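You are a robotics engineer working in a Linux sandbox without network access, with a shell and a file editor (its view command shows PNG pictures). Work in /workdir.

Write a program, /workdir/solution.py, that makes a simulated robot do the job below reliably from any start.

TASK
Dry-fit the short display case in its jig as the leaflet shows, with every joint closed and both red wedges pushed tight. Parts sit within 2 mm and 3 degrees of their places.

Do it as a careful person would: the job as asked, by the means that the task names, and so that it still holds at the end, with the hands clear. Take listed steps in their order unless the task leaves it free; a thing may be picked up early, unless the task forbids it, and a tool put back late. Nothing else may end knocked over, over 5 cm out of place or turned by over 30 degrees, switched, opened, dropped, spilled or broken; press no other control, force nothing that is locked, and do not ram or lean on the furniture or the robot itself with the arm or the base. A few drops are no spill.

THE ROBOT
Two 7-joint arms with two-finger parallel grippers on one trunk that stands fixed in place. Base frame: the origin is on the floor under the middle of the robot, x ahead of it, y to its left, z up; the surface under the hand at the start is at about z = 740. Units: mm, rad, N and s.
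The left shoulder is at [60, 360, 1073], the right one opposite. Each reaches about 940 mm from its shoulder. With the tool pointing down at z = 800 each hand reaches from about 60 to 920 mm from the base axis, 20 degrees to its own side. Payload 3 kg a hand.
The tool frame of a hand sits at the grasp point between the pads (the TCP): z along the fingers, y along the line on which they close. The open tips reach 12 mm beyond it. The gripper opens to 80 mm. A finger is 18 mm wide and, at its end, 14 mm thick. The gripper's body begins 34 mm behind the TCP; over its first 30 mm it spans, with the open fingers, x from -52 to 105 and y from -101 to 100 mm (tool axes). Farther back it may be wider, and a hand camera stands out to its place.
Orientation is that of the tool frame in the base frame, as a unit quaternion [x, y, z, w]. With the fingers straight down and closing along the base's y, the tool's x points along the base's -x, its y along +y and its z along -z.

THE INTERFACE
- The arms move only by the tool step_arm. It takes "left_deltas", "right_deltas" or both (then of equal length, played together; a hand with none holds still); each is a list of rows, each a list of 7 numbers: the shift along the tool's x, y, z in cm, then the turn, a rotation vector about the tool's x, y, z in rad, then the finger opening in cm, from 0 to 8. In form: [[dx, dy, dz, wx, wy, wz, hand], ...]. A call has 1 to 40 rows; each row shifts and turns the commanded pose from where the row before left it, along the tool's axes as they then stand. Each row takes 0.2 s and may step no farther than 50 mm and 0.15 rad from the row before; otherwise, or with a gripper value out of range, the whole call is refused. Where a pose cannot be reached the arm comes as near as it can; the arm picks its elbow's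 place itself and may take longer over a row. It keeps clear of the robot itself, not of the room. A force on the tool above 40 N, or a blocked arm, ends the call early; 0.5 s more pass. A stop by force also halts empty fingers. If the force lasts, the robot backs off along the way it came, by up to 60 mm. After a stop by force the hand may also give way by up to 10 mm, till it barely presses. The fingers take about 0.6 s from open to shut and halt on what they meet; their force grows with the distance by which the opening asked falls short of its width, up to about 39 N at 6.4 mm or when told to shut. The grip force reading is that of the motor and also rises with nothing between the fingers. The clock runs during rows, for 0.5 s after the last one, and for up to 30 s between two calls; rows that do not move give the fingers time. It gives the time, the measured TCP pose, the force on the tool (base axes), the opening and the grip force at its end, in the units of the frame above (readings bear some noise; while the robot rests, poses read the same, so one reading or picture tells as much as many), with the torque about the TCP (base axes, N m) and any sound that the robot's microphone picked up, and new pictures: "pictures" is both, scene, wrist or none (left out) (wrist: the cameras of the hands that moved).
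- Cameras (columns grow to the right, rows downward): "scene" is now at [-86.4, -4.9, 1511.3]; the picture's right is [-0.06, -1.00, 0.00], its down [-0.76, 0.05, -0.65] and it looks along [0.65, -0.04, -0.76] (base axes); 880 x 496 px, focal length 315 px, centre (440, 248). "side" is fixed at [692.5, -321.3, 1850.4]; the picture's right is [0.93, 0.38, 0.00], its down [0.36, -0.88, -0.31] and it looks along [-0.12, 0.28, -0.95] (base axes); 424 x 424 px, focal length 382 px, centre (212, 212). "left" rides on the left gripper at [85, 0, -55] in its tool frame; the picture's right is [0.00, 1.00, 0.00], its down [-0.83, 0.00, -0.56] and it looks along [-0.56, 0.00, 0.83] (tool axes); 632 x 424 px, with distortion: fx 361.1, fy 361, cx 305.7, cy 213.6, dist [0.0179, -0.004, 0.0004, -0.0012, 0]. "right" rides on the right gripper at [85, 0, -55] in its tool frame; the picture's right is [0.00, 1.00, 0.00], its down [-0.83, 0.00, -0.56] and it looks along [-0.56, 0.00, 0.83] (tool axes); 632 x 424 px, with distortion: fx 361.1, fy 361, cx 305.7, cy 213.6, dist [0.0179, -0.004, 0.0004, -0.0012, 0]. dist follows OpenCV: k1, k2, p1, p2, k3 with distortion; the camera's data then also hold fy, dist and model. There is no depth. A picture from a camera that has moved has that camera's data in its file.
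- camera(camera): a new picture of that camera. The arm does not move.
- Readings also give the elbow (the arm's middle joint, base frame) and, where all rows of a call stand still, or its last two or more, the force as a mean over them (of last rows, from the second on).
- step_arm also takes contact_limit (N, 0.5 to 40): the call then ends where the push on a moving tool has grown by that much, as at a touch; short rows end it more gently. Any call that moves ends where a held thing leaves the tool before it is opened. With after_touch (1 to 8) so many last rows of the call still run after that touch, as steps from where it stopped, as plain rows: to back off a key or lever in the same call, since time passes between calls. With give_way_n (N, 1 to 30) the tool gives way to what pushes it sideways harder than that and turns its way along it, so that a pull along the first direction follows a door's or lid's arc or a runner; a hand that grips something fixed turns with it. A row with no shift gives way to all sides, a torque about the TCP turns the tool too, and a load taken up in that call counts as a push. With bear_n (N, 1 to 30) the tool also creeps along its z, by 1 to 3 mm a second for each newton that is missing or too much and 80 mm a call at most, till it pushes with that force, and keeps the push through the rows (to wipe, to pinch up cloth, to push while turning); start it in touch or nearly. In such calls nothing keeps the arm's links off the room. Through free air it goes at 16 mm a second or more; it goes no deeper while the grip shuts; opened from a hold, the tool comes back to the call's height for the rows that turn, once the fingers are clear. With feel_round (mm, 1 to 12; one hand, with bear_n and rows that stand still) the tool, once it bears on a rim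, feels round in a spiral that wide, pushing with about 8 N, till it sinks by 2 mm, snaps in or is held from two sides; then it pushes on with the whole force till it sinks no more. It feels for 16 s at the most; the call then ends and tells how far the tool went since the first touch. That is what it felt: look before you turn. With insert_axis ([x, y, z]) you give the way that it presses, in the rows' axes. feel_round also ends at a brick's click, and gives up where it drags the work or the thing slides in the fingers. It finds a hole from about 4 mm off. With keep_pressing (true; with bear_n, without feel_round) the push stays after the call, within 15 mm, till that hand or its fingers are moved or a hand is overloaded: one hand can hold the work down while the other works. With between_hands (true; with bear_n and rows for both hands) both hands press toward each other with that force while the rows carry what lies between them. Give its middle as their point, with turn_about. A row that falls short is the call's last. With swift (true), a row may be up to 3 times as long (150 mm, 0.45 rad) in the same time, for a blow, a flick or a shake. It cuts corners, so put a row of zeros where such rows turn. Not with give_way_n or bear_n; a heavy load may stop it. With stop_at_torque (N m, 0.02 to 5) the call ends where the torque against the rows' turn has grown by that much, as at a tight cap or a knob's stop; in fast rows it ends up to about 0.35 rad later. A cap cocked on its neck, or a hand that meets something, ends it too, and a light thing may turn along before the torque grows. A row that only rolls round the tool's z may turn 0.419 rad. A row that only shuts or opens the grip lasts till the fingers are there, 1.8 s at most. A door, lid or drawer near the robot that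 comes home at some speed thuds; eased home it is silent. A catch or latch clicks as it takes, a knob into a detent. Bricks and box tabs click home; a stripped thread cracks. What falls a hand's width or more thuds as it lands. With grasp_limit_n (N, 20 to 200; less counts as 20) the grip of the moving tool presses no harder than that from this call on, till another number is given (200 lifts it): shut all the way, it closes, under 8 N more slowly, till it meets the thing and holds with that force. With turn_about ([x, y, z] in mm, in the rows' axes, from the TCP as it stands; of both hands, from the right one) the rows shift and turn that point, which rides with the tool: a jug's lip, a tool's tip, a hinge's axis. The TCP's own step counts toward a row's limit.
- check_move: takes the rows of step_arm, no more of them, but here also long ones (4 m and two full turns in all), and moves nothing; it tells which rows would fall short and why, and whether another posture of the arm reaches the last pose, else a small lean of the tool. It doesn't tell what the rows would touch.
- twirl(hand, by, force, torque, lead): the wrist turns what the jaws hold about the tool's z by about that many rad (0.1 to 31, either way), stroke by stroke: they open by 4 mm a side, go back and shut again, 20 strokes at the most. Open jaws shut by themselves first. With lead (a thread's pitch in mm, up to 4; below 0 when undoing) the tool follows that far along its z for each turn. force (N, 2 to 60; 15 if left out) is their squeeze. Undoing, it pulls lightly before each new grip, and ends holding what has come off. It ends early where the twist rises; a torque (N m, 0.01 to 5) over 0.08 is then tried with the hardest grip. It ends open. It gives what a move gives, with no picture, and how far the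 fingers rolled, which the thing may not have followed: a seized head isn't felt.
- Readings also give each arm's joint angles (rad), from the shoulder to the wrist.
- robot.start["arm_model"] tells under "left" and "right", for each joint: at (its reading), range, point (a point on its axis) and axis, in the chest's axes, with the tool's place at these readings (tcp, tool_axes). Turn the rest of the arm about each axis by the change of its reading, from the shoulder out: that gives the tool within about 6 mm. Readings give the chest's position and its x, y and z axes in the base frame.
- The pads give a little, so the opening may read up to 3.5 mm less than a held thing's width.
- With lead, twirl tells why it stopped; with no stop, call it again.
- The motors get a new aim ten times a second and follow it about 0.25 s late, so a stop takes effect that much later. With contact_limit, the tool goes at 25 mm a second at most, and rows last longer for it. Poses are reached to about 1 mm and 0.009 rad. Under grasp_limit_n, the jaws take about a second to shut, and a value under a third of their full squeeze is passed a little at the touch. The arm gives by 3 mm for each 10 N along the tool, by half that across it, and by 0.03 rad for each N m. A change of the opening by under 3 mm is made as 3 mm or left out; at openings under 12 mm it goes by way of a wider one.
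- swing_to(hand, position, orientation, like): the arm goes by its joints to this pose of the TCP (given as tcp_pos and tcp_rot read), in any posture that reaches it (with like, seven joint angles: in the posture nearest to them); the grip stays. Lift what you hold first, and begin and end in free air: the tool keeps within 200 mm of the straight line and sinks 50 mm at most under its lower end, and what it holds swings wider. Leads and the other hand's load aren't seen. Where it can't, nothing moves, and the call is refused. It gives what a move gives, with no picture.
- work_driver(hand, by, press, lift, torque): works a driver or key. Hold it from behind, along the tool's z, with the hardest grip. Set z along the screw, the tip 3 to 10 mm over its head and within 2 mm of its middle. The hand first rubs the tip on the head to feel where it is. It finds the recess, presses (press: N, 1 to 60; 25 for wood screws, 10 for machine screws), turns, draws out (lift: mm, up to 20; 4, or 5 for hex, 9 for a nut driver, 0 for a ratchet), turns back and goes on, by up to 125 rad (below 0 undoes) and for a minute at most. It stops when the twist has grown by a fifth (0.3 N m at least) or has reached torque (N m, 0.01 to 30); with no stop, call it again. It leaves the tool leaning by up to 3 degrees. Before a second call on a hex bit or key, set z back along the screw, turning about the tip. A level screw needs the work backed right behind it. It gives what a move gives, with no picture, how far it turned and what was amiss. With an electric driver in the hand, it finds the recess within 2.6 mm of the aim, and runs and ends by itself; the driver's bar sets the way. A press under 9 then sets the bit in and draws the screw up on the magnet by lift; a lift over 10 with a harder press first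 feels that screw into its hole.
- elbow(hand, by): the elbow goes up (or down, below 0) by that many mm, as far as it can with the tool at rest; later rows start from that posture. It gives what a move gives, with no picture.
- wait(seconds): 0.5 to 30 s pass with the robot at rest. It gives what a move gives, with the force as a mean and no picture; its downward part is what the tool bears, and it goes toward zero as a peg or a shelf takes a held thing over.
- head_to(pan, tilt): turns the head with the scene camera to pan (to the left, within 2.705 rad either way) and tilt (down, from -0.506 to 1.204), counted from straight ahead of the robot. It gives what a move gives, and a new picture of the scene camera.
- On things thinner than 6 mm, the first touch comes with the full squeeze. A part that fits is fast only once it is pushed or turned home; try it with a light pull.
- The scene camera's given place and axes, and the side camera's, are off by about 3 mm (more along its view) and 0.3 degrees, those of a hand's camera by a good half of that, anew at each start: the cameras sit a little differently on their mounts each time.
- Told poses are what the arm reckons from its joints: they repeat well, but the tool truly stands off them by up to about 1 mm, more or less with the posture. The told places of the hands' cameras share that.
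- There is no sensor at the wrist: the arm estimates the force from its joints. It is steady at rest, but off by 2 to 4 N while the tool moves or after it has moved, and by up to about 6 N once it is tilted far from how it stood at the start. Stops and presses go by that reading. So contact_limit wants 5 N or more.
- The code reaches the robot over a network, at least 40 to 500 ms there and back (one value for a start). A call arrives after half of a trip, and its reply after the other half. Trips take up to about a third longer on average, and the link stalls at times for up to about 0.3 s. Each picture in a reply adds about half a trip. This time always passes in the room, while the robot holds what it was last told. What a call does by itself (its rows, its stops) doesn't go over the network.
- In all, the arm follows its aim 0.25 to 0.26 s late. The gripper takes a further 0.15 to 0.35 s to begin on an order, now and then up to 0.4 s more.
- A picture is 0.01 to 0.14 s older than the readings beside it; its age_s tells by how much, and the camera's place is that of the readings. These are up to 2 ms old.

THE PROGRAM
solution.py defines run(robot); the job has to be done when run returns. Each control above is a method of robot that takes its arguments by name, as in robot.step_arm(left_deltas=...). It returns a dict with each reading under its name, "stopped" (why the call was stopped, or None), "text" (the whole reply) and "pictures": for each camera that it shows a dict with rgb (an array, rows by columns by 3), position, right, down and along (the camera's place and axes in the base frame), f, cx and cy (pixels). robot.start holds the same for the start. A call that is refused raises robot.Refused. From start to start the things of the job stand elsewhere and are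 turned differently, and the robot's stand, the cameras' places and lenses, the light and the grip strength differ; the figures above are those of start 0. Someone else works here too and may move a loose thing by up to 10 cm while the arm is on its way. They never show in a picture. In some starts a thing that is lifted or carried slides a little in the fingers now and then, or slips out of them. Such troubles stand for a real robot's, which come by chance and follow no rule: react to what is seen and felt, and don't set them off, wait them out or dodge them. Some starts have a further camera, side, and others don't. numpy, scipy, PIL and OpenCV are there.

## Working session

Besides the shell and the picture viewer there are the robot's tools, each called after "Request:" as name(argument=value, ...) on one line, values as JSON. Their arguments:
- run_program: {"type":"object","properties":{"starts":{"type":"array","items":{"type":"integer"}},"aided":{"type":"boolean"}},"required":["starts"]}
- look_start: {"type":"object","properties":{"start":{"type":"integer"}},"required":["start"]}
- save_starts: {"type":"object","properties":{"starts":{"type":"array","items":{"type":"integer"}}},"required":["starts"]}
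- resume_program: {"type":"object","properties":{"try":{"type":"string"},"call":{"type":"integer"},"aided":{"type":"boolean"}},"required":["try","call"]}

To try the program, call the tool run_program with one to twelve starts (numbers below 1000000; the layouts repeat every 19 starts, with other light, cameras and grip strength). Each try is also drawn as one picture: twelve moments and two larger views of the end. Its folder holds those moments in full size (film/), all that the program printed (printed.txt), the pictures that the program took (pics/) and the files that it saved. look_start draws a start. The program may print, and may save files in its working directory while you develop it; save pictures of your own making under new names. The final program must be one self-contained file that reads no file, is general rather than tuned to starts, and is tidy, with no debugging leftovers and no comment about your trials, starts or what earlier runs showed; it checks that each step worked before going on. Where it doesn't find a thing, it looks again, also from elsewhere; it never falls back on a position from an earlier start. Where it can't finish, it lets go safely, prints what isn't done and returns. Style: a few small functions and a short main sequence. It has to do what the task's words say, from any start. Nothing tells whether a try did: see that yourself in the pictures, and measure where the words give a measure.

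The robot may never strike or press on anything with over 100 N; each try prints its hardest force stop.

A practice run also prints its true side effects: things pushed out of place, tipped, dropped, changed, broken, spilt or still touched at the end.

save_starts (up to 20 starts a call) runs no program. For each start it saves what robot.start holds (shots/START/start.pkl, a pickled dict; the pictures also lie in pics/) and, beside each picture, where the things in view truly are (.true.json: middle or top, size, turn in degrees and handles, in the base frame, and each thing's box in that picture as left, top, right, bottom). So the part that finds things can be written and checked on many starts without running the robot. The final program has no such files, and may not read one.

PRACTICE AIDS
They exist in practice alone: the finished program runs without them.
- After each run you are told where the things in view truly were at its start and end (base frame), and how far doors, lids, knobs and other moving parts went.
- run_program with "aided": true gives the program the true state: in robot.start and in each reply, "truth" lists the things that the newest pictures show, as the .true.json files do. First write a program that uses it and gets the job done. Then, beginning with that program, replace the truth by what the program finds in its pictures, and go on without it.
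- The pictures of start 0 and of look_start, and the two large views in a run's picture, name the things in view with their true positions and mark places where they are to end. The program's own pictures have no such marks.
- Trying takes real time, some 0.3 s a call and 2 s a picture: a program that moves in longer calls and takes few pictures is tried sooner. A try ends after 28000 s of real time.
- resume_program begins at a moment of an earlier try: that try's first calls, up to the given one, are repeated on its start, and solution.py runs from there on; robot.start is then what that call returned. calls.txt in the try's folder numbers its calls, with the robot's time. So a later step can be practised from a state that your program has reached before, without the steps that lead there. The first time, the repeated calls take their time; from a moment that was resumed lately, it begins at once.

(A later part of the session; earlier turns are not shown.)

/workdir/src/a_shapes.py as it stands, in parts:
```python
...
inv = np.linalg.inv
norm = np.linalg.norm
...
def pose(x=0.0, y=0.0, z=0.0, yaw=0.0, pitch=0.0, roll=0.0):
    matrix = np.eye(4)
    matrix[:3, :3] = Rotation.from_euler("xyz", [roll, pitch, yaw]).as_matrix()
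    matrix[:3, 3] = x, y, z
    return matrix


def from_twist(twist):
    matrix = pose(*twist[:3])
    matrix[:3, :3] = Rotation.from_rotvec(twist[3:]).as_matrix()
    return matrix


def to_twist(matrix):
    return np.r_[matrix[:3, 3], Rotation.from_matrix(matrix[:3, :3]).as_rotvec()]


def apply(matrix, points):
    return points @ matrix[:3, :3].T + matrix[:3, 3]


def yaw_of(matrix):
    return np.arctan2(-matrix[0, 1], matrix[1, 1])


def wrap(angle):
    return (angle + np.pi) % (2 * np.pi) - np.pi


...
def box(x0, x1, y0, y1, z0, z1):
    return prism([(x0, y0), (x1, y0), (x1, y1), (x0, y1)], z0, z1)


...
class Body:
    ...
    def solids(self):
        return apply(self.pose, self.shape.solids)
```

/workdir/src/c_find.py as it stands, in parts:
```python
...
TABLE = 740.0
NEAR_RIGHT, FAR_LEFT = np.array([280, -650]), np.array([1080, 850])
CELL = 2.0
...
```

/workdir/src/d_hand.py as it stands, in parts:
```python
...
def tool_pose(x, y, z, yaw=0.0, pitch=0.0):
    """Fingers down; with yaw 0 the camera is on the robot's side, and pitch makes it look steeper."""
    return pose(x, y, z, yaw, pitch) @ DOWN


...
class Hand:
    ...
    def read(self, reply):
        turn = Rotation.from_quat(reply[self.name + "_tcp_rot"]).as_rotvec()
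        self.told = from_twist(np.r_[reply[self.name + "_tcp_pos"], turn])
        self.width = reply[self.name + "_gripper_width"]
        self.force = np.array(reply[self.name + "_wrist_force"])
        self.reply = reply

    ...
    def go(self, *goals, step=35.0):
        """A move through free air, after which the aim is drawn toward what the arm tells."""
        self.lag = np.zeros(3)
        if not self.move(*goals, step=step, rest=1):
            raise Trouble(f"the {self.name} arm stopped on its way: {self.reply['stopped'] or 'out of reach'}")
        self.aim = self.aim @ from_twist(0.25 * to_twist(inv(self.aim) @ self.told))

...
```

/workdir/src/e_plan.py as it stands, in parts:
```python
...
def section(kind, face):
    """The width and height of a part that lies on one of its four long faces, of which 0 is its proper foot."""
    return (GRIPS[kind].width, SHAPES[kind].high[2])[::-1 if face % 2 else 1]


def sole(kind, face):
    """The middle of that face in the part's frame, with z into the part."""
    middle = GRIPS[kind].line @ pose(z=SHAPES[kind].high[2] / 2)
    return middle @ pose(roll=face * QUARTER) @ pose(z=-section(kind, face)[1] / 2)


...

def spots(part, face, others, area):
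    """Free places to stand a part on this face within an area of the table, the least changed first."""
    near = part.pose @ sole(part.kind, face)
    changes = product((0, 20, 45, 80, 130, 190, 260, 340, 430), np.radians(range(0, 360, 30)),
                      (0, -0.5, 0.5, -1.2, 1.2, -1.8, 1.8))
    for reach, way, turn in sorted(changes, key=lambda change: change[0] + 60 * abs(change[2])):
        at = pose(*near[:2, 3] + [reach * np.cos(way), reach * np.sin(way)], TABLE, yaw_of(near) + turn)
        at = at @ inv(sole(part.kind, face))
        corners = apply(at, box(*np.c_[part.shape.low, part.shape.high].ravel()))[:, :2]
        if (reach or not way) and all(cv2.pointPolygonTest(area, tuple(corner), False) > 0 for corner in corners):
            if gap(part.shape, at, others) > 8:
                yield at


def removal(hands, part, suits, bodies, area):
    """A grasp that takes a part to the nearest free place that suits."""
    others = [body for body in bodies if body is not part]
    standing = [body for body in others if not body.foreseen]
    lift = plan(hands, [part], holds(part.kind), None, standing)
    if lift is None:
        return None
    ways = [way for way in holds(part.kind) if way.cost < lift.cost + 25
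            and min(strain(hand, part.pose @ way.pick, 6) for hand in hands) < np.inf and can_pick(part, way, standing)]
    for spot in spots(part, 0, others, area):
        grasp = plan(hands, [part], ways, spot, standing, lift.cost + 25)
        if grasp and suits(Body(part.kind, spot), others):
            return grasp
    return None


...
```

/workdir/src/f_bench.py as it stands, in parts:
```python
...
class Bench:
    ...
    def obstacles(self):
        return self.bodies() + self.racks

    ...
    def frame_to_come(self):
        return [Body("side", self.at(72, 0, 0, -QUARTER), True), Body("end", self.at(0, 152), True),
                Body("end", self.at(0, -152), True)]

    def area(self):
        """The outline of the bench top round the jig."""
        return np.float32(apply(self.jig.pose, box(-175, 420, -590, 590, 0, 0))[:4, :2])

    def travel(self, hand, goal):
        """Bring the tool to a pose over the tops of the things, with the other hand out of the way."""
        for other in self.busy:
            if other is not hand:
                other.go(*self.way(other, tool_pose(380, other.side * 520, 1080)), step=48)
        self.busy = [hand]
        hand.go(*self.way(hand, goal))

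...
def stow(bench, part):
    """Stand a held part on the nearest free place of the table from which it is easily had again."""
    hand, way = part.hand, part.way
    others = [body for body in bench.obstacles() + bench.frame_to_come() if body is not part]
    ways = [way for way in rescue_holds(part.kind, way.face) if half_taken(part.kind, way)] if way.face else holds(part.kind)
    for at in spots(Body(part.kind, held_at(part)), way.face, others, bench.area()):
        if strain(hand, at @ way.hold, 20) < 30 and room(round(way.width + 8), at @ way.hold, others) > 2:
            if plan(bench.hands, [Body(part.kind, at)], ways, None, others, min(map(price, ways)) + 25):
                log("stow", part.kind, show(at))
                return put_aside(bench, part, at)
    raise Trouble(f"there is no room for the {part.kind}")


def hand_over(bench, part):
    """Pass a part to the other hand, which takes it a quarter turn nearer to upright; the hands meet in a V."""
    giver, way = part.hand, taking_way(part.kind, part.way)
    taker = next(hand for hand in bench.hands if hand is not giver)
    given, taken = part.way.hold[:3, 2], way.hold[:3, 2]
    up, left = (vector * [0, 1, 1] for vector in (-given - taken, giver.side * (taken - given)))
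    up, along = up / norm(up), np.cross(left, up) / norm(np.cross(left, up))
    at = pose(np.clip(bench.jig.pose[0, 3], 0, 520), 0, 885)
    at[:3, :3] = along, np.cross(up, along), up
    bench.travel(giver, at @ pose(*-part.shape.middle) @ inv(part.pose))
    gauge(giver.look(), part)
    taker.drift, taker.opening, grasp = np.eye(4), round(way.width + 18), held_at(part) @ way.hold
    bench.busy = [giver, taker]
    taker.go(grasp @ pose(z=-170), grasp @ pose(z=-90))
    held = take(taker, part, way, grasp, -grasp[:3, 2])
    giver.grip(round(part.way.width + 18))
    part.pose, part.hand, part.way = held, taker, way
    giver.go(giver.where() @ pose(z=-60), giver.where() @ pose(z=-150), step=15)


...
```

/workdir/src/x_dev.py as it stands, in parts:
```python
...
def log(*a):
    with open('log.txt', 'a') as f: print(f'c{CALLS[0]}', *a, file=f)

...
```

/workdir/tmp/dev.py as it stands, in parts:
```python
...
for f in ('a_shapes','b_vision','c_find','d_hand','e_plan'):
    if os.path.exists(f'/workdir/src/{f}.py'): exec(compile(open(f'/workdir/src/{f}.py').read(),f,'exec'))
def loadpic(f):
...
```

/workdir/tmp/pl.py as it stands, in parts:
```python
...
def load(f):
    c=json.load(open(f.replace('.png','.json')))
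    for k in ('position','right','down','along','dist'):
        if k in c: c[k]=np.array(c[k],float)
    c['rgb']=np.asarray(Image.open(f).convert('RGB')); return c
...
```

```bash
cd /workdir; cat > tmp/ik.py <<'E'
exec(open('/workdir/tmp/dev.py').read())
from scipy.optimize import least_squares
D0=pickle.load(open('/workdir/shots/0/start.pkl','rb'))
def fk(h,q):
    m=D0['arm_model'][h]; T=np.eye(4)
    for a,p,ax,v in zip(m['at'],m['point'],m['axis'],q):
        T=T@pose(*p)@from_twist(np.r_[0,0,0,np.array(ax)*(v-a)])@pose(*-np.array(p))
    E=pose(*m['tcp']); E[:3,:3]=np.array(m['tool_axes']).T
    return pose(*D0['chest position'])@T@E
def ik(h,T,q0,w=0.02):
    r=np.array(D0['arm_model'][h]['range'])
    f=lambda q:np.r_[to_twist(inv(T)@fk(h,q))*[.05,.05,.05,10,10,10],w*(q-q0)]
    s=least_squares(f,np.clip(q0,r[:,0]+.01,r[:,1]-.01),bounds=(r[:,0],r[:,1])); return s.x,norm(s.fun[:6])
E
cat > tmp/t17.py <<'E'
exec(open('/workdir/tmp/ik.py').read())
print(np.array(D0['arm_model']['right']['range']).tolist(), fk('left',D0['left_joint angles'])[:3])
for h,side in (('left',1),('right',-1)):
  print(h,'park',ik(h,tool_pose(380,side*520,1080),np.array([0,0,0,2,0,1.2,0.]))[0])
  for x in (450,520):
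    for yaw in (0,np.pi):
        for pitch in (0,-.45):
            T=pose(x,0,885,0,0,-side*np.pi/4)@tool_pose(-45*np.cos(yaw),0,0,yaw,pitch)
            j7=-side*.785+(wrap(yaw+side*1.4))
            q,e=ik(h,T,np.array([side*.5,0,0,2,0,1.2,j7]),.1); print(h,x,round(yaw),pitch,T[:3,2],q,round(e,2))
E
OMP_NUM_THREADS=1 python tmp/t17.py
```

```text
[[-2.86234, 2.86234], [-1.72788, 1.72788], [-2.86234, 2.86234], [0.10472, 3.03687], [-2.86234, 2.86234], [-0.57596, 3.12414], [-3.64774, 2.07694]] [[  -1.      0.     -0.    656.47]
 [   0.      1.      0.    173.03]
 [   0.      0.     -1.   1085.4 ]]
left park [-0.2  -0.62 -0.24  2.62 -0.15  1.13 -0.33]
left 450 0 0 [ 0.   -0.71 -0.71] [ 0.64  0.15  0.1   2.49  1.71  0.54 -0.83] 0.01
left 450 0 -0.45 [ 0.43 -0.64 -0.64] [-0.18  0.44  0.9   2.73 -0.01 -0.58  0.72] 1.35
left 450 3 0 [ 0.   -0.71 -0.71] [-0.42  0.56  1.07  2.33  1.04  0.22 -3.65] 0.01
left 450 3 -0.45 [-0.43 -0.64 -0.64] [ 0.25  0.45  0.24  2.06  0.94  1.04 -3.53] 0.0
left 520 0 0 [ 0.   -0.71 -0.71] [ 0.52  0.26  0.12  2.33  1.53  0.58 -0.73] 0.01
left 520 0 -0.45 [ 0.43 -0.64 -0.64] [-0.25  0.61  0.89  2.58 -0.01 -0.58  0.55] 0.56
left 520 3 0 [ 0.   -0.71 -0.71] [-0.04  0.5   0.61  2.11  1.09  0.46 -3.65] 0.01
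left 520 3 -0.45 [-0.43 -0.64 -0.64] [ 0.15  0.61  0.29  1.81  0.8   1.1  -3.43] 0.0
right park [-0.2  -0.62 -0.24  2.62 -0.15  1.13 -0.33]
right 450 0 0 [ 0.    0.71 -0.71] [ 0.15  0.18  0.6   2.49  1.68  0.47 -0.84] 0.01
right 450 0 -0.45 [ 0.43  0.64 -0.64] [ 0.52  0.15  0.28  2.46  2.83  0.36 -1.83] 0.01
right 450 3 0 [ 0.    0.71 -0.71] [-0.42  0.62  1.12  2.29  1.57  0.11  2.08] 1.38
right 450 3 -0.45 [-0.43  0.64 -0.64] [ 1.26  0.65 -0.9   2.17  1.57  1.46  2.08] 4.32
right 520 0 0 [ 0.    0.71 -0.71] [ 0.05  0.31  0.6   2.33  1.44  0.46 -0.72] 0.0
right 520 0 -0.45 [ 0.43  0.64 -0.64] [ 0.6   0.26  0.13  2.31  2.58  0.33 -1.63] 0.01
right 520 3 0 [ 0.    0.71 -0.71] [-0.18  0.57  0.8   2.14  1.57  0.29  2.08] 2.15
right 520 3 -0.45 [-0.43  0.64 -0.64] [ 1.13  0.76 -0.86  1.97  1.57  1.51  2.08] 4.88
```

```bash
cd /workdir; cat > tmp/t17.py <<'E'
exec(open('/workdir/tmp/ik.py').read())
import glob
print(sorted(round(pickle.load(open(f,'rb'))['leaflet'][0,3]) for f in glob.glob('runs/020_*/state1.pkl')+glob.glob('runs/019_*/state1.pkl')))
h,side='left',1
for x,z in ((580,885),(640,885),(700,885),(640,950)):
    for yaw in (0,np.pi):
        for pitch in (0,-.45):
            q=np.array([0.6,0,0,2,0,1.2,0.8 if yaw==0 else -2.4]); 
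            for s in np.linspace(0,1,8):
                T=pose(x,0,z,0,0,-side*np.pi/4*s)@tool_pose(-45*np.cos(yaw),0,0,yaw,pitch*s)
                q,e=ik(h,T,q,.05)
            print(h,x,z,round(yaw),pitch,T[:3,2],q,round(e,2))
E
OMP_NUM_THREADS=1 python tmp/t17.py
```

```text
[725, 725, 767, 767, 793, 794, 806, 806, 807, 810, 812, 823, 826, 848, 848, 862, 875, 880, 880, 882, 882, 922]
left 580 885 0 0 [ 0.   -0.71 -0.71] [-0.07  0.45  0.67  2.19  1.18  0.43 -0.57] 0.0
left 580 885 0 -0.45 [ 0.43 -0.64 -0.64] [-0.33  0.76  0.96  2.44  0.11 -0.54  0.31] 0.0
left 580 885 3 0 [ 0.   -0.71 -0.71] [-0.09  0.64  0.63  1.93  0.84  0.49 -3.48] 0.0
left 580 885 3 -0.45 [-0.43 -0.64 -0.64] [ 0.04  0.79  0.42  1.56  0.62  1.15 -3.31] 0.0
left 640 885 0 0 [ 0.   -0.71 -0.71] [-0.11  0.59  0.67  2.03  0.93  0.45 -0.4 ] 0.0
left 640 885 0 -0.45 [ 0.43 -0.64 -0.64] [-0.34  0.84  0.96  2.27  0.16 -0.42  0.19] 0.0
left 640 885 3 0 [ 0.   -0.71 -0.71] [-0.05  0.76  0.57  1.71  0.69  0.58 -3.37] 0.0
left 640 885 3 -0.45 [-0.43 -0.64 -0.64] [ 0.06  0.98  0.42  1.22  0.52  1.28 -3.22] 0.0
left 700 885 0 0 [ 0.   -0.71 -0.71] [-0.09  0.7   0.61  1.83  0.74  0.52 -0.27] 0.0
left 700 885 0 -0.45 [ 0.43 -0.64 -0.64] [-0.3   0.9   0.93  2.07  0.24 -0.28  0.07] 0.0
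left 700 885 3 0 [ 0.   -0.71 -0.71] [ 0.01  0.91  0.5   1.43  0.57  0.7  -3.27] 0.0
left 700 885 3 -0.45 [-0.43 -0.64 -0.64] [ 0.1   1.43  0.74  0.47  0.11  1.57 -3.01] 0.14
left 640 950 0 0 [ 0.   -0.71 -0.71] [ 0.13  0.38  0.39  2.03  1.05  0.64 -0.37] 0.0
left 640 950 0 -0.45 [ 0.43 -0.64 -0.64] [-0.46  0.75  1.2   2.25  0.65 -0.33 -0.2 ] 0.0
left 640 950 3 0 [ 0.   -0.71 -0.71] [ 0.05  0.61  0.44  1.71  0.79  0.7  -3.34] 0.0
left 640 950 3 -0.45 [-0.43 -0.64 -0.64] [ 0.09  0.87  0.36  1.23  0.59  1.37 -3.18] 0.0
```

```bash
cd /workdir; cat > tmp/t17.py <<'E'
exec(open('/workdir/tmp/ik.py').read())
h,side='left',1
for x,z,v in ((530,890,.45),(580,890,.45),(530,890,.7),(580,890,.7)):
    for yaw in (0,np.pi):
        for pitch in (0,-.45):
            q=np.array([0.6,0,0,2,0,1.2,0.8 if yaw==0 else -2.4]); 
            for s in np.linspace(0,1,8):
                T=pose(x,0,z,-v if yaw==0 else v,0,-side*np.pi/4*s)@tool_pose(-45*np.cos(yaw),0,0,yaw,pitch*s)
                q,e=ik(h,T,q,.05)
            print(h,x,v,round(yaw),pitch,T[:3,2],q,round(e,2))
E
OMP_NUM_THREADS=1 python tmp/t17.py
```

```text
left 530 0.45 0 0 [-0.31 -0.64 -0.71] [ 0.11  0.36  0.39  2.2   0.95  0.84 -0.71] 0.0
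left 530 0.45 0 -0.45 [ 0.11 -0.76 -0.64] [ 0.    0.29  0.6   2.35  1.71  0.49 -1.3 ] 0.0
left 530 0.45 3 0 [ 0.31 -0.64 -0.71] [-0.47  0.78  1.13  2.3   0.64 -0.23 -3.08] 0.0
left 530 0.45 3 -0.45 [-0.11 -0.76 -0.64] [ 0.02  0.48  0.44  2.06  1.12  0.73 -3.39] 0.0
left 580 0.45 0 0 [-0.31 -0.64 -0.71] [ 0.02  0.47  0.45  2.05  0.81  0.87 -0.63] 0.0
left 580 0.45 0 -0.45 [ 0.11 -0.76 -0.64] [-0.25  0.47  0.83  2.23  1.46  0.36 -1.18] 0.0
left 580 0.45 3 0 [ 0.31 -0.64 -0.71] [-0.37  0.76  1.    2.14  0.67 -0.1  -3.1 ] 0.0
left 580 0.45 3 -0.45 [-0.11 -0.76 -0.64] [-0.03  0.6   0.47  1.9   0.97  0.75 -3.29] 0.0
left 530 0.7 0 0 [-0.46 -0.54 -0.71] [ 0.11  0.42  0.36  2.08  0.73  1.03 -0.76] 0.0
left 530 0.7 0 -0.45 [-0.08 -0.77 -0.64] [-0.01  0.32  0.52  2.31  1.35  0.67 -1.21] 0.0
left 530 0.7 3 0 [ 0.46 -0.54 -0.71] [-0.27  0.63  0.87  2.41  0.19 -0.43 -2.33] 0.0
left 530 0.7 3 -0.45 [ 0.08 -0.77 -0.64] [ 0.02  0.42  0.48  2.17  1.41  0.55 -3.46] 0.0
left 580 0.7 0 0 [-0.46 -0.54 -0.71] [ 0.04  0.55  0.41  1.91  0.62  1.07 -0.69] 0.0
left 580 0.7 0 -0.45 [-0.08 -0.77 -0.64] [-0.17  0.46  0.65  2.18  1.14  0.63 -1.09] 0.0
left 580 0.7 3 0 [ 0.46 -0.54 -0.71] [-0.26  0.69  0.85  2.25  0.27 -0.33 -2.46] 0.0
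left 580 0.7 3 -0.45 [ 0.08 -0.77 -0.64] [-0.07  0.54  0.55  2.02  1.22  0.53 -3.33] 0.0
```

```bash
cd /workdir; cat > tmp/ed.py <<'E'
class F:
    def __init__(self,n): self.p='/workdir/src/'+n+'.py'; self.s=open(self.p).read()
    def sub(self,a,b):
        assert self.s.count(a)==1,(self.p,a,self.s.count(a)); self.s=self.s.replace(a,b); return self.save()
    def between(self,a,b,new):
        i=self.s.index(a); j=self.s.index(b,i) if b else len(self.s); self.s=self.s[:i]+new+self.s[j:]; return self.save()
    def save(self): open(self.p,'w').write(self.s); return self
E
python - <<'E'
exec(open('/workdir/tmp/ed.py').read())
F('e_plan').between("def spots(","def removal(",'''def spots(part, face, others, area):
    """Free places to stand a part on this face within an area of the table, the least changed first."""
    def cells(points):
        return ((points[..., :2] - NEAR_RIGHT) / CELL).round().astype(np.int32).clip(0, np.array(free.shape) - 1)

    free = np.zeros(((FAR_LEFT - NEAR_RIGHT) / CELL).astype(int), np.uint8)
    cv2.fillConvexPoly(free, cv2.convexHull(cells(area)[:, ::-1].copy()), 1)
    for solid in [solid for body in others for solid in body.solids()]:
        cv2.fillConvexPoly(free, cv2.convexHull(cells(solid)[:, ::-1].copy()), 0)
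    free = ndimage.distance_transform_edt(np.pad(free[1:-1, 1:-1], 1)) * CELL > section(part.kind, face)[0] / 2 + 12
    near, found = part.pose @ sole(part.kind, face), []
    places = near[:2, 3] + np.mgrid[-500:501:25, -700:701:25].reshape(2, -1).T
    for turn in np.radians(range(-165, 181, 15)):
        middle_line = apply(pose(yaw=yaw_of(near) + turn), np.outer(np.linspace(-1, 1, 17), [part.shape.high[0], 0, 0]))
        fits = free[tuple(cells(places[:, None] + middle_line[:, :2]).T)].all(0)
        found += [(norm(place - near[:2, 3]) + 70 * abs(turn), *place, turn) for place in places[fits]]
    for _, x, y, turn in sorted(found):
        yield pose(x, y, TABLE, yaw_of(near) + turn) @ inv(sole(part.kind, face))


''')
f=F('f_bench')
f.sub("np.float32(apply(self.jig.pose, box(-175, 420, -590, 590, 0, 0))[:4, :2])","apply(self.jig.pose, box(-185, 420, -600, 600, 0, 0))")
f.sub("    others = [body for body in bench.obstacles() + bench.frame_to_come() if body is not part]\n    ways = [way for way in rescue","    others = [body for body in bench.obstacles() if body is not part]\n    ways = [way for way in rescue")
f.between("    up, left = (vector","    bench.travel(giver,",'''    up, left = (vector / norm(vector) for vector in (-given - taken, giver.side * (taken - given)))
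    at = pose(min(600, bench.leaflet.pose[0, 3] - 170), 0, 890)
    at[:3, :3] = np.cross(left, up), left, up
''')
F('d_hand').sub('''        self.aim = self.aim @ from_twist(0.25''','''        if abs(self.reply[self.name + "_joint angles"][2]) > 0.7: log("  joints", self.name, np.array(self.reply[self.name + "_joint angles"]), self.told[:3, 3], self.told[:3, 2])
        self.aim = self.aim @ from_twist(0.25''')
E
cat tmp/t4.py | head -50
```

```text
exec(open('/workdir/tmp/dev.py').read())
class R: pass
Q=QUARTER
def d(g):
    h=inv(GRIPS[g.part.kind].line)@g.way.hold; r=to_twist(g.way.pick@inv(g.way.hold))[3:]*57.3
    return f'{g.part.kind[0]}{g.hand.name[0].upper()}{g.cost:.0f}'+(f'(x{h[0,3]:.0f} z{h[2,3]:.0f} p{np.degrees(np.arcsin(np.hypot(h[0,2],h[1,2]))):.0f} t{r[0]:.0f} w{r[2]:.0f})' if g.part.kind!='board' and g.cost>44 else '')
for s in map(int,sys.argv[1:]):
    r=R(); r.start=pickle.load(open(f'/workdir/shots/{s}/start.pkl','rb')); hands=[Hand(r,'left'),Hand(r,'right')]
    W=[Body(k,p) for k,p in pickle.load(open(f'tmp/world{s}.pkl','rb'))]; J=W[0].pose
    W+=[Body(b.kind+' rack',b.pose) for b in W if b.kind in REVERSIBLE]
    area=np.float32(apply(J,box(-175,420,-590,590,0,0))[:4,:2])
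    steps=[('side',pose(69.5,-3,0,-Q)),('end',pose(-27,150.5))]+[('board',pose(-21,120-48*k-(33 if k==0 else 1.5),6)) for k in range(6)]+[('end',pose(-27,-153.8,0,2*Q)),('side',pose(-97,0,0,Q)),('wedge',pose(-136,20,0,-Q)),('wedge',pose(-102,-176,0,-Q))]+[('divider',pose(0,y,11.5)) for y in HOUSINGS[::-1]]
    out=[]; t=time.time(); nw=0
    def do(g):
        out.append('MOVE['+d(g)+' by %.0f,%.0f,%.0f]'%(*(g.goal-g.part.pose)[:2,3],np.degrees(wrap(yaw_of(g.goal)-yaw_of(g.part.pose))))); g.part.pose=g.goal
    later=[Body('side',J@pose(72,0,0,-Q),True),Body('end',J@pose(0,152),True),Body('end',J@pose(0,-152),True)]
    S=[b for b in W if b.kind=='side']; near=J@steps[9][1]; far=J@steps[0][1]
    def worth(o):
        a,b=o; rest=[o for o in W if o is not a and o.kind!='end']+later
        return price(plan(hands,[a],holds('side'),far,W))+1.5*price(plan(hands,[b],holds('side'),near,rest))
    first=min(permutations(S),key=worth)[0]
    for k,(kind,goal) in enumerate(steps):
        goal=J@goal; parts=[b for b in W if b.kind==kind and not b.fitted] if k else [first]
        for _ in range(3):
            g=plan(hands,parts,holds(kind),goal,W)
            if price(g)<DEAR: break
            m=rearrangement(hands,parts,goal,W+later,area)
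            if price(m)>=price(g): break
            do(m)
        if g is None: out.append(f'{kind} NONE'); p=parts[0]
        else:
            p=g.part
            if kind not in REVERSIBLE or g.cost>44: out.append(d(g))
        p.pose=goal; p.fitted=True
        if kind=='board': p.pose=J@pose(1,120-48*(k-2),6)
        if kind=='end': p.pose=J@pose(27)@inv(J)@p.pose
        if k==9: p.pose=J@pose(-72,0,0,Q)
        if kind=='wedge': p.pose=J@pose(-100.9,(115,-85)[nw],0,-Q); nw+=1
    print(s,' '.join(out),round(time.time()-t),flush=True)
```

```bash
cd /workdir; cat mk.sh; wc -l src/*; cat src/a_shapes.py src/b_vision.py
```

```text
#!/bin/bash
# dev build: mk.sh [python lines to append]
cd /workdir
cat src/[a-g]_*.py src/x_dev.py > solution.py
echo "LAST = None" >> solution.py
for l in "$@"; do echo "$l" >> solution.py; done
python -m pyflakes solution.py 2>/dev/null; python -c "import solution"
  175 src/a_shapes.py
  162 src/b_vision.py
  213 src/c_find.py
  127 src/d_hand.py
  199 src/e_plan.py
  437 src/f_bench.py
  155 src/g_steps.py
   81 src/x_dev.py
   32 src/x_hand.py
   13 src/x_survey.py
   34 src/x_test.py
 1628 total
"""Dry-fit the short display case in its jig, in the order of the leaflet.

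Lengths are in mm, angles in rad, and poses are 4 x 4 matrices in the base frame. Every part has
its length along its own x, is gripped across its y, and has its origin in the middle of its foot.
"""
from collections import namedtuple
from copy import copy
from functools import lru_cache
from itertools import cycle, permutations, product

import cv2
import numpy as np
from scipy import ndimage
from scipy.spatial.transform import Rotation

inv = np.linalg.inv
norm = np.linalg.norm
QUARTER = np.pi / 2


class Trouble(Exception):
    """A step did not work out."""


# ---------------------------------------------------------------- poses and solids

def pose(x=0.0, y=0.0, z=0.0, yaw=0.0, pitch=0.0, roll=0.0):
    matrix = np.eye(4)
    matrix[:3, :3] = Rotation.from_euler("xyz", [roll, pitch, yaw]).as_matrix()
    matrix[:3, 3] = x, y, z
    return matrix


def from_twist(twist):
    matrix = pose(*twist[:3])
    matrix[:3, :3] = Rotation.from_rotvec(twist[3:]).as_matrix()
    return matrix


def to_twist(matrix):
    return np.r_[matrix[:3, 3], Rotation.from_matrix(matrix[:3, :3]).as_rotvec()]


def apply(matrix, points):
    return points @ matrix[:3, :3].T + matrix[:3, 3]


def yaw_of(matrix):
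    return np.arctan2(-matrix[0, 1], matrix[1, 1])


def wrap(angle):
    return (angle + np.pi) % (2 * np.pi) - np.pi


FACES = np.array([(0, 3, 2, 1), (4, 5, 6, 7), (0, 1, 5, 4), (1, 2, 6, 5), (2, 3, 7, 6), (3, 0, 4, 7)])
EDGES = [(0, 1), (1, 2), (2, 3), (3, 0), (4, 5), (5, 6), (6, 7), (7, 4), (0, 4), (1, 5), (2, 6), (3, 7)]


def prism(outline, low, high, order=(0, 1, 2)):
    """The eight corners of a four-sided prism; order deals its coordinates out to x, y and z."""
    return np.array([[*corner, level] for level in (low, high) for corner in outline], float)[:, order]


def box(x0, x1, y0, y1, z0, z1):
    return prism([(x0, y0), (x1, y0), (x1, y1), (x0, y1)], z0, z1)


def planes(solids):
    """Outward normals and offsets of the faces of convex solids."""
    corners = solids[:, FACES]
    normals = np.cross(corners[:, :, 2] - corners[:, :, 0], corners[:, :, 3] - corners[:, :, 1])
    normals /= norm(normals, axis=-1, keepdims=True)
    middles = corners.mean(2)
    normals *= np.sign(((middles - solids.mean(1)[:, None]) * normals).sum(-1))[..., None]
    return normals, (normals * middles).sum(-1)


def clearance(points, solids):
    """For each point, about how far it lies outside the nearest solid."""
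    normals, offsets = planes(solids)
    return (np.tensordot(points, normals, (1, 2)) - offsets).max(-1).min(-1)


def hidden(points, eye, solids):
    """Which points the solids hide from the eye."""
    normals, offsets = planes(solids)
    start = (np.tensordot(points, normals, (1, 2)) - offsets + 0.15).astype(np.float32)
    end = (normals @ eye - offsets + 0.15).astype(np.float32)
    crossing = start / np.where(start == end, 1e-6, start - end)
    enters = np.where(start > 0, np.where(end > 0, 2, crossing), 0).max(-1)
    leaves = np.where((start <= 0) & (end > 0), crossing, 1).min(-1)
    return (enters < leaves).any(-1)


class Shape:
    """A rigid shape made of convex solids, with points and directions sampled along its edges."""

    def __init__(self, solids, spacing=1.2):
        self.solids = np.array(solids)
        self.low, self.high = self.solids.min((0, 1)), self.solids.max((0, 1))
        self.middle = (self.low + self.high) / 2
        points, directions = [], []
        for solid in self.solids:
            for a, b in EDGES:
                span = solid[b] - solid[a]
                count = max(2, int(norm(span) / spacing))
                points += [solid[a] + span * (k + 0.5) / count for k in range(count)]
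                directions += [span / norm(span)] * count
        points, directions = np.array(points), np.array(directions)
        u = np.cross(directions, np.where(abs(directions[:, 2:]) > 0.7, [1, 0, 0], [0, 0, 1]))
        v = np.cross(directions, u)
        filled = sum(clearance(points + 0.15 * (a * u + b * v), self.solids) < 0
                     for a in (-1, 1) for b in (-1, 1))
        self.points, self.directions = points[filled % 2 == 1], directions[filled % 2 == 1]


# ---------------------------------------------------------------- the kit

HOUSINGS = 36.0 * np.arange(-3, 4)


def jig_solids():
    """Plate, far fence, left fence, pad and wedge blocks; the origin is under the case's middle."""
    blocks = [prism([(-141.8, y - 39.8), (-122.2, y - 39.8), (-111.3, y + 39.8), (-141.8, y + 39.8)], 0, 13.7)
              for y in (110, -90)]
    return [box(-144.8, 99.2, -189.9, 189.9, -12, 0), box(80.6, 98.3, -179.8, 179.8, 0, 27.6),
            box(-49.6, 80.6, 160.6, 178.5, 0, 27.6), box(-57.8, 57.8, -140.7, 140.7, 0, 6)] + blocks


def side_solids():
    """A side, with its groove and its housings toward -y."""
    walls = np.r_[-144, np.add.outer(HOUSINGS, [-3.1, 3.1]).ravel(), 144].reshape(-1, 2)
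    tails = [(-144, -160, 7.2, 4.8, 24.0, 21.5), (-144, -160, 30.4, 27.9, 47.0, 44.5),
             (144, 160, 7.2, 4.8, 47.0, 44.5)]
    return ([box(-144, 144, -1.6, 8, 0, 52), box(-144, 144, -8, 0, 0, 5.5)]
            + [box(a, b, -8, 0, 12, 52) for a, b in walls]
            + [prism([(root, a), (tip, b), (tip, c), (root, d)], -8, 8, (0, 2, 1))
               for root, tip, a, b, c, d in tails])


def end_solids():
    """An end piece, with its inner face, where the pins are widest, toward -y."""
    pins = [(0, 0, 4.5, 6.9), (22, 24.5, 27.5, 30), (45.1, 47.5, 52, 52)]
    return [box(-64, 64, -8, 8, 0, 52)] + [
        prism([(-8, a), (8, b), (8, c), (-8, d)], x0, x1, (2, 0, 1))
        for x0, x1 in ((-80, -64), (64, 80)) for a, b, c, d in pins]


SHAPES = {
    "jig": Shape(jig_solids(), 1.6),
    "side": Shape(side_solids()),
    "end": Shape(end_solids()),
    "board": Shape([box(-69.5, 69.5, -23.7, 23.7, 0.3, 5.2)]),
    "wedge": Shape([prism([(-39.9, -9.7), (39.9, -20.7), (39.9, 20.9), (-39.9, 20.9)], 0, 23.9)]),
    "divider": Shape([box(-69.45, 69.45, -2.87, 2.87, 0, 39.8)]),
    "board rack": Shape([box(-160, 160, -108, 108, 0, 6)]
                        + [box(x - 5, x + 5, -105, 105, 6, 15) for x in (-131, -44, 44, 131)], 2),
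    "divider rack": Shape([box(-65, 65, -106, 106, 0, 9)] + [box(x - 5, x + 5, -103, 103, 9, 20) for x in (-47, 47)], 2),
    "leaflet": Shape([prism([(0, 6), (2, 6), (143, 273), (141, 273)], -210, 210, (0, 2, 1))], 2),
}
REVERSIBLE = ("board", "divider")


class Body:
    """A thing of known shape. While a hand holds it, its pose counts from that hand's tool."""

    def __init__(self, kind, at, foreseen=False):
        self.kind, self.shape, self.pose = kind, SHAPES[kind], at
        self.hand = self.way = None
        self.fitted, self.foreseen = False, foreseen

    def solids(self):
        return apply(self.pose, self.shape.solids)


# ---------------------------------------------------------------- pictures

def camera_pose(picture):
    axes = np.column_stack([picture["right"], picture["down"], picture["along"]])
    return from_twist(np.r_[picture["position"], Rotation.from_matrix(axes).as_rotvec()])


def finger_solids(opening):
    """Both fingers in the tool frame."""
    half = opening / 2
    return np.array([solid * [1, side, 1] for side in (-1, 1) for solid in (
        box(-9.5, 9.5, half, half + 14.5, -8, 12),
        prism([(half + 1, -8), (half + 16, -5), (half + 28, -36), (half + 1, -36)], -11, 11, (2, 0, 1)))])


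class Mount:
    """The pose of a hand's camera in the tool frame, as told and as found, and how it renders grey."""

    def __init__(self, told):
        self.told, self.pose = told, told.copy()
        self.grey = None


class View:
    """One picture of a hand's camera, with the pose that the tool had."""

    def __init__(self, picture, mount, opening, place):
        self.told = camera_pose(picture) @ inv(mount.told)
        self.told[:3, 3] = place
        self.pose = self.told.copy()
        self.mount = mount
        self.lens = np.array([[picture["f"], 0, picture["cx"]], [0, picture.get("fy", picture["f"]), picture["cy"]],
                              [0, 0, 1]])
        rgb = np.asarray(picture["rgb"], np.float32)
        source = cv2.initUndistortRectifyMap(self.lens, np.array(picture.get("dist", [0.0] * 5)), None, self.lens,
                                             rgb.shape[1::-1], cv2.CV_32FC1)
        self.image = cv2.remap(cv2.GaussianBlur(rgb, (0, 0), 0.6), *source, cv2.INTER_CUBIC)
        self.free = (ndimage.binary_erosion(self.image.max(-1) > 0, iterations=5)
                     & ~self.covered(apply(inv(mount.pose), finger_solids(opening)), 4))

    def camera(self):
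        return self.pose @ self.mount.pose

    def project(self, points):
        """Pixels of points given in the camera's frame."""
        return points[..., :2] / np.maximum(points[..., 2:], 1) * self.lens.diagonal()[:2] + self.lens[:2, 2]

    def covered(self, solids, rim):
        """The pixels that solids, given in the camera's frame, cover together with a rim."""
        mask = np.zeros(self.image.shape[:2], np.uint8)
        for solid in solids:
            if solid[:, 2].min() > 20:
                cv2.fillConvexPoly(mask, cv2.convexHull(self.project(solid).round().astype(np.int32)), 1)
        return cv2.dilate(mask, np.ones((2 * rim + 1,) * 2, np.uint8)) > 0

    def shows(self, pixels):
        column, row = np.clip(pixels.round(), 0, np.array(self.free.shape[::-1]) - 1).astype(int).T
        return self.free[row, column]

    @staticmethod
    def sample(pixels, image):
        flat = pixels.reshape(len(pixels), -1, 2).astype(np.float32)
        values = cv2.remap(image, flat, None, cv2.INTER_CUBIC, borderMode=cv2.BORDER_REPLICATE)
        return values.reshape(*pixels.shape[:-1], -1)

    def placed(self, body):
        """The pose of a body in the camera's frame."""
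        return inv(self.mount.pose if body.hand else self.camera()) @ body.pose

    def visible(self, body, bodies):
        """The numbers of a body's edge points that the picture shows; fewer of them where it is far."""
        local = apply(self.placed(body), body.shape.points)
        stride = (local[:, 2] / 60).round().clip(1, 4)
        seen = np.flatnonzero((np.arange(len(local)) % stride == 0) & (local[:, 2] > 20)
                              & self.shows(self.project(local)))
        for other in bodies:
            solids = apply(self.placed(other), other.shape.solids)
            outline, pixels = self.project(solids.reshape(-1, 3)), self.project(local[seen])
            behind = ((pixels > outline.min(0)) & (pixels < outline.max(0))).all(1) | (solids[..., 2].min() < 20)
            if behind.any():
                behind[behind] = hidden(local[seen[behind]], np.zeros(3), solids)
                seen = seen[~behind]
        return seen

    def edges(self, body, seen, reach):
        """For the seen edge points: the way across them, how far off the picture's edge is, and how strong.

        The offset counts in pixels, or in steps of 0.45 mm where the body is so near that these are longer.
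        """
        at = self.placed(body)
        points = apply(at, body.shape.points[seen])
        pixels = self.project(points)
        along = self.project(points + body.shape.directions[seen] @ at[:3, :3].T) - pixels
        along /= np.maximum(norm(along, axis=1, keepdims=True), 1e-6)
        across = along[:, ::-1] * [1, -1] * np.maximum(0.45 * self.lens[0, 0] / points[:, 2:], 1)
        steps = np.arange(-reach - 1, reach + 1.01, 0.5)
        strips = (pixels[:, None, None] + steps[:, None, None] * across[:, None, None]
                  + np.arange(-2, 3)[:, None] * along[:, None, None])
        profile = np.log(self.sample(strips, self.image).mean(2).clip(0) + 25)
        slope = norm(profile[:, 2:] - profile[:, :-2], axis=-1)
        before, here, after = slope[:, :-2], slope[:, 1:-1], slope[:, 2:]
        merit = ((here >= before) & (here >= after)) * np.minimum(here, 0.15)
        best = np.arange(len(points)), (merit * np.exp(-0.5 * (steps[2:-2] / reach) ** 2)).argmax(1)
        bend = np.minimum(before[best] - 2 * here[best] + after[best], -1e-6)
        offset = steps[2:-2][best[1]] + np.clip(0.25 * (before[best] - after[best]) / bend, -0.25, 0.25)
        return across / (across ** 2).sum(1, keepdims=True).clip(1), offset, merit[best] / 0.15


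def edge_terms(view, body, seen, reach):
    """Weighted pixel errors of a body's edges, and how they change with each pose they rest on."""
    across, offset, strength = view.edges(body, seen, reach)
    weight = np.sqrt(0.5 * strength * (strength > 0.3) / (1 + (3 * offset / reach) ** 2) ** 2)
    local = apply(view.placed(body), body.shape.points[seen])
    depth = local[:, 2:]
    pull = np.c_[across, -(across * local[:, :2]).sum(1, keepdims=True) / depth] * view.lens[0, 0] / depth
    chain = {body: (inv(view.placed(body)), 1), view.mount: (np.eye(4), -1)}
    if not body.hand:
        chain[view] = (view.mount.pose, -1)
    slopes = {}
    for owner, (frame, sign) in chain.items():
        force = pull @ frame[:3, :3].T
        slopes[owner] = sign * weight[:, None] * np.c_[force, np.cross(apply(frame, local), force)]
    return weight * offset, slopes


def fit(views, used, bodies, slack, reaches):
    """Move the poses named in slack (with their spreads) till the used bodies lie on the edges seen."""
    owners = list(slack)
    first = [owner.pose.copy() for owner in owners]
    firmness = 1 / np.concatenate([slack[owner] for owner in owners]) ** 2
    for stage, reach in enumerate(reaches):
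        if stage % 3 == 0:
            pairs = [(view, body, view.visible(body, bodies)) for view in views for body in used]
        moved = np.concatenate([to_twist(inv(at) @ owner.pose) for at, owner in zip(first, owners)])
        normal, right = np.diag(firmness), -firmness * moved
        for view, body, seen in pairs:
            if len(seen) > 3:
                errors, slopes = edge_terms(view, body, seen, reach)
                rows = np.hstack([slopes.get(owner, np.zeros((len(errors), 6))) for owner in owners])
                normal, right = normal + rows.T @ rows, right + rows.T @ errors
        for owner, step in zip(owners, np.linalg.solve(normal, right).reshape(-1, 6)):
            owner.pose = owner.pose @ from_twist(step)


def spread(xy, z, tilt, yaw):
    return np.array([xy, xy, z, tilt, tilt, yaw])


def matches(views, body, bodies):
    """For each edge point of a body that a view should show: whether it does."""
    hits = [np.zeros(0, bool)]
    for view in views:
        seen = view.visible(body, bodies)
        if len(seen):
            _, offset, strength = view.edges(body, seen, 2)
            hits.append((abs(offset) < 1) & (strength > 0.3))
    return np.concatenate(hits)


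def support(hits):
    return hits.mean() if len(hits) > 15 else 0.0
```

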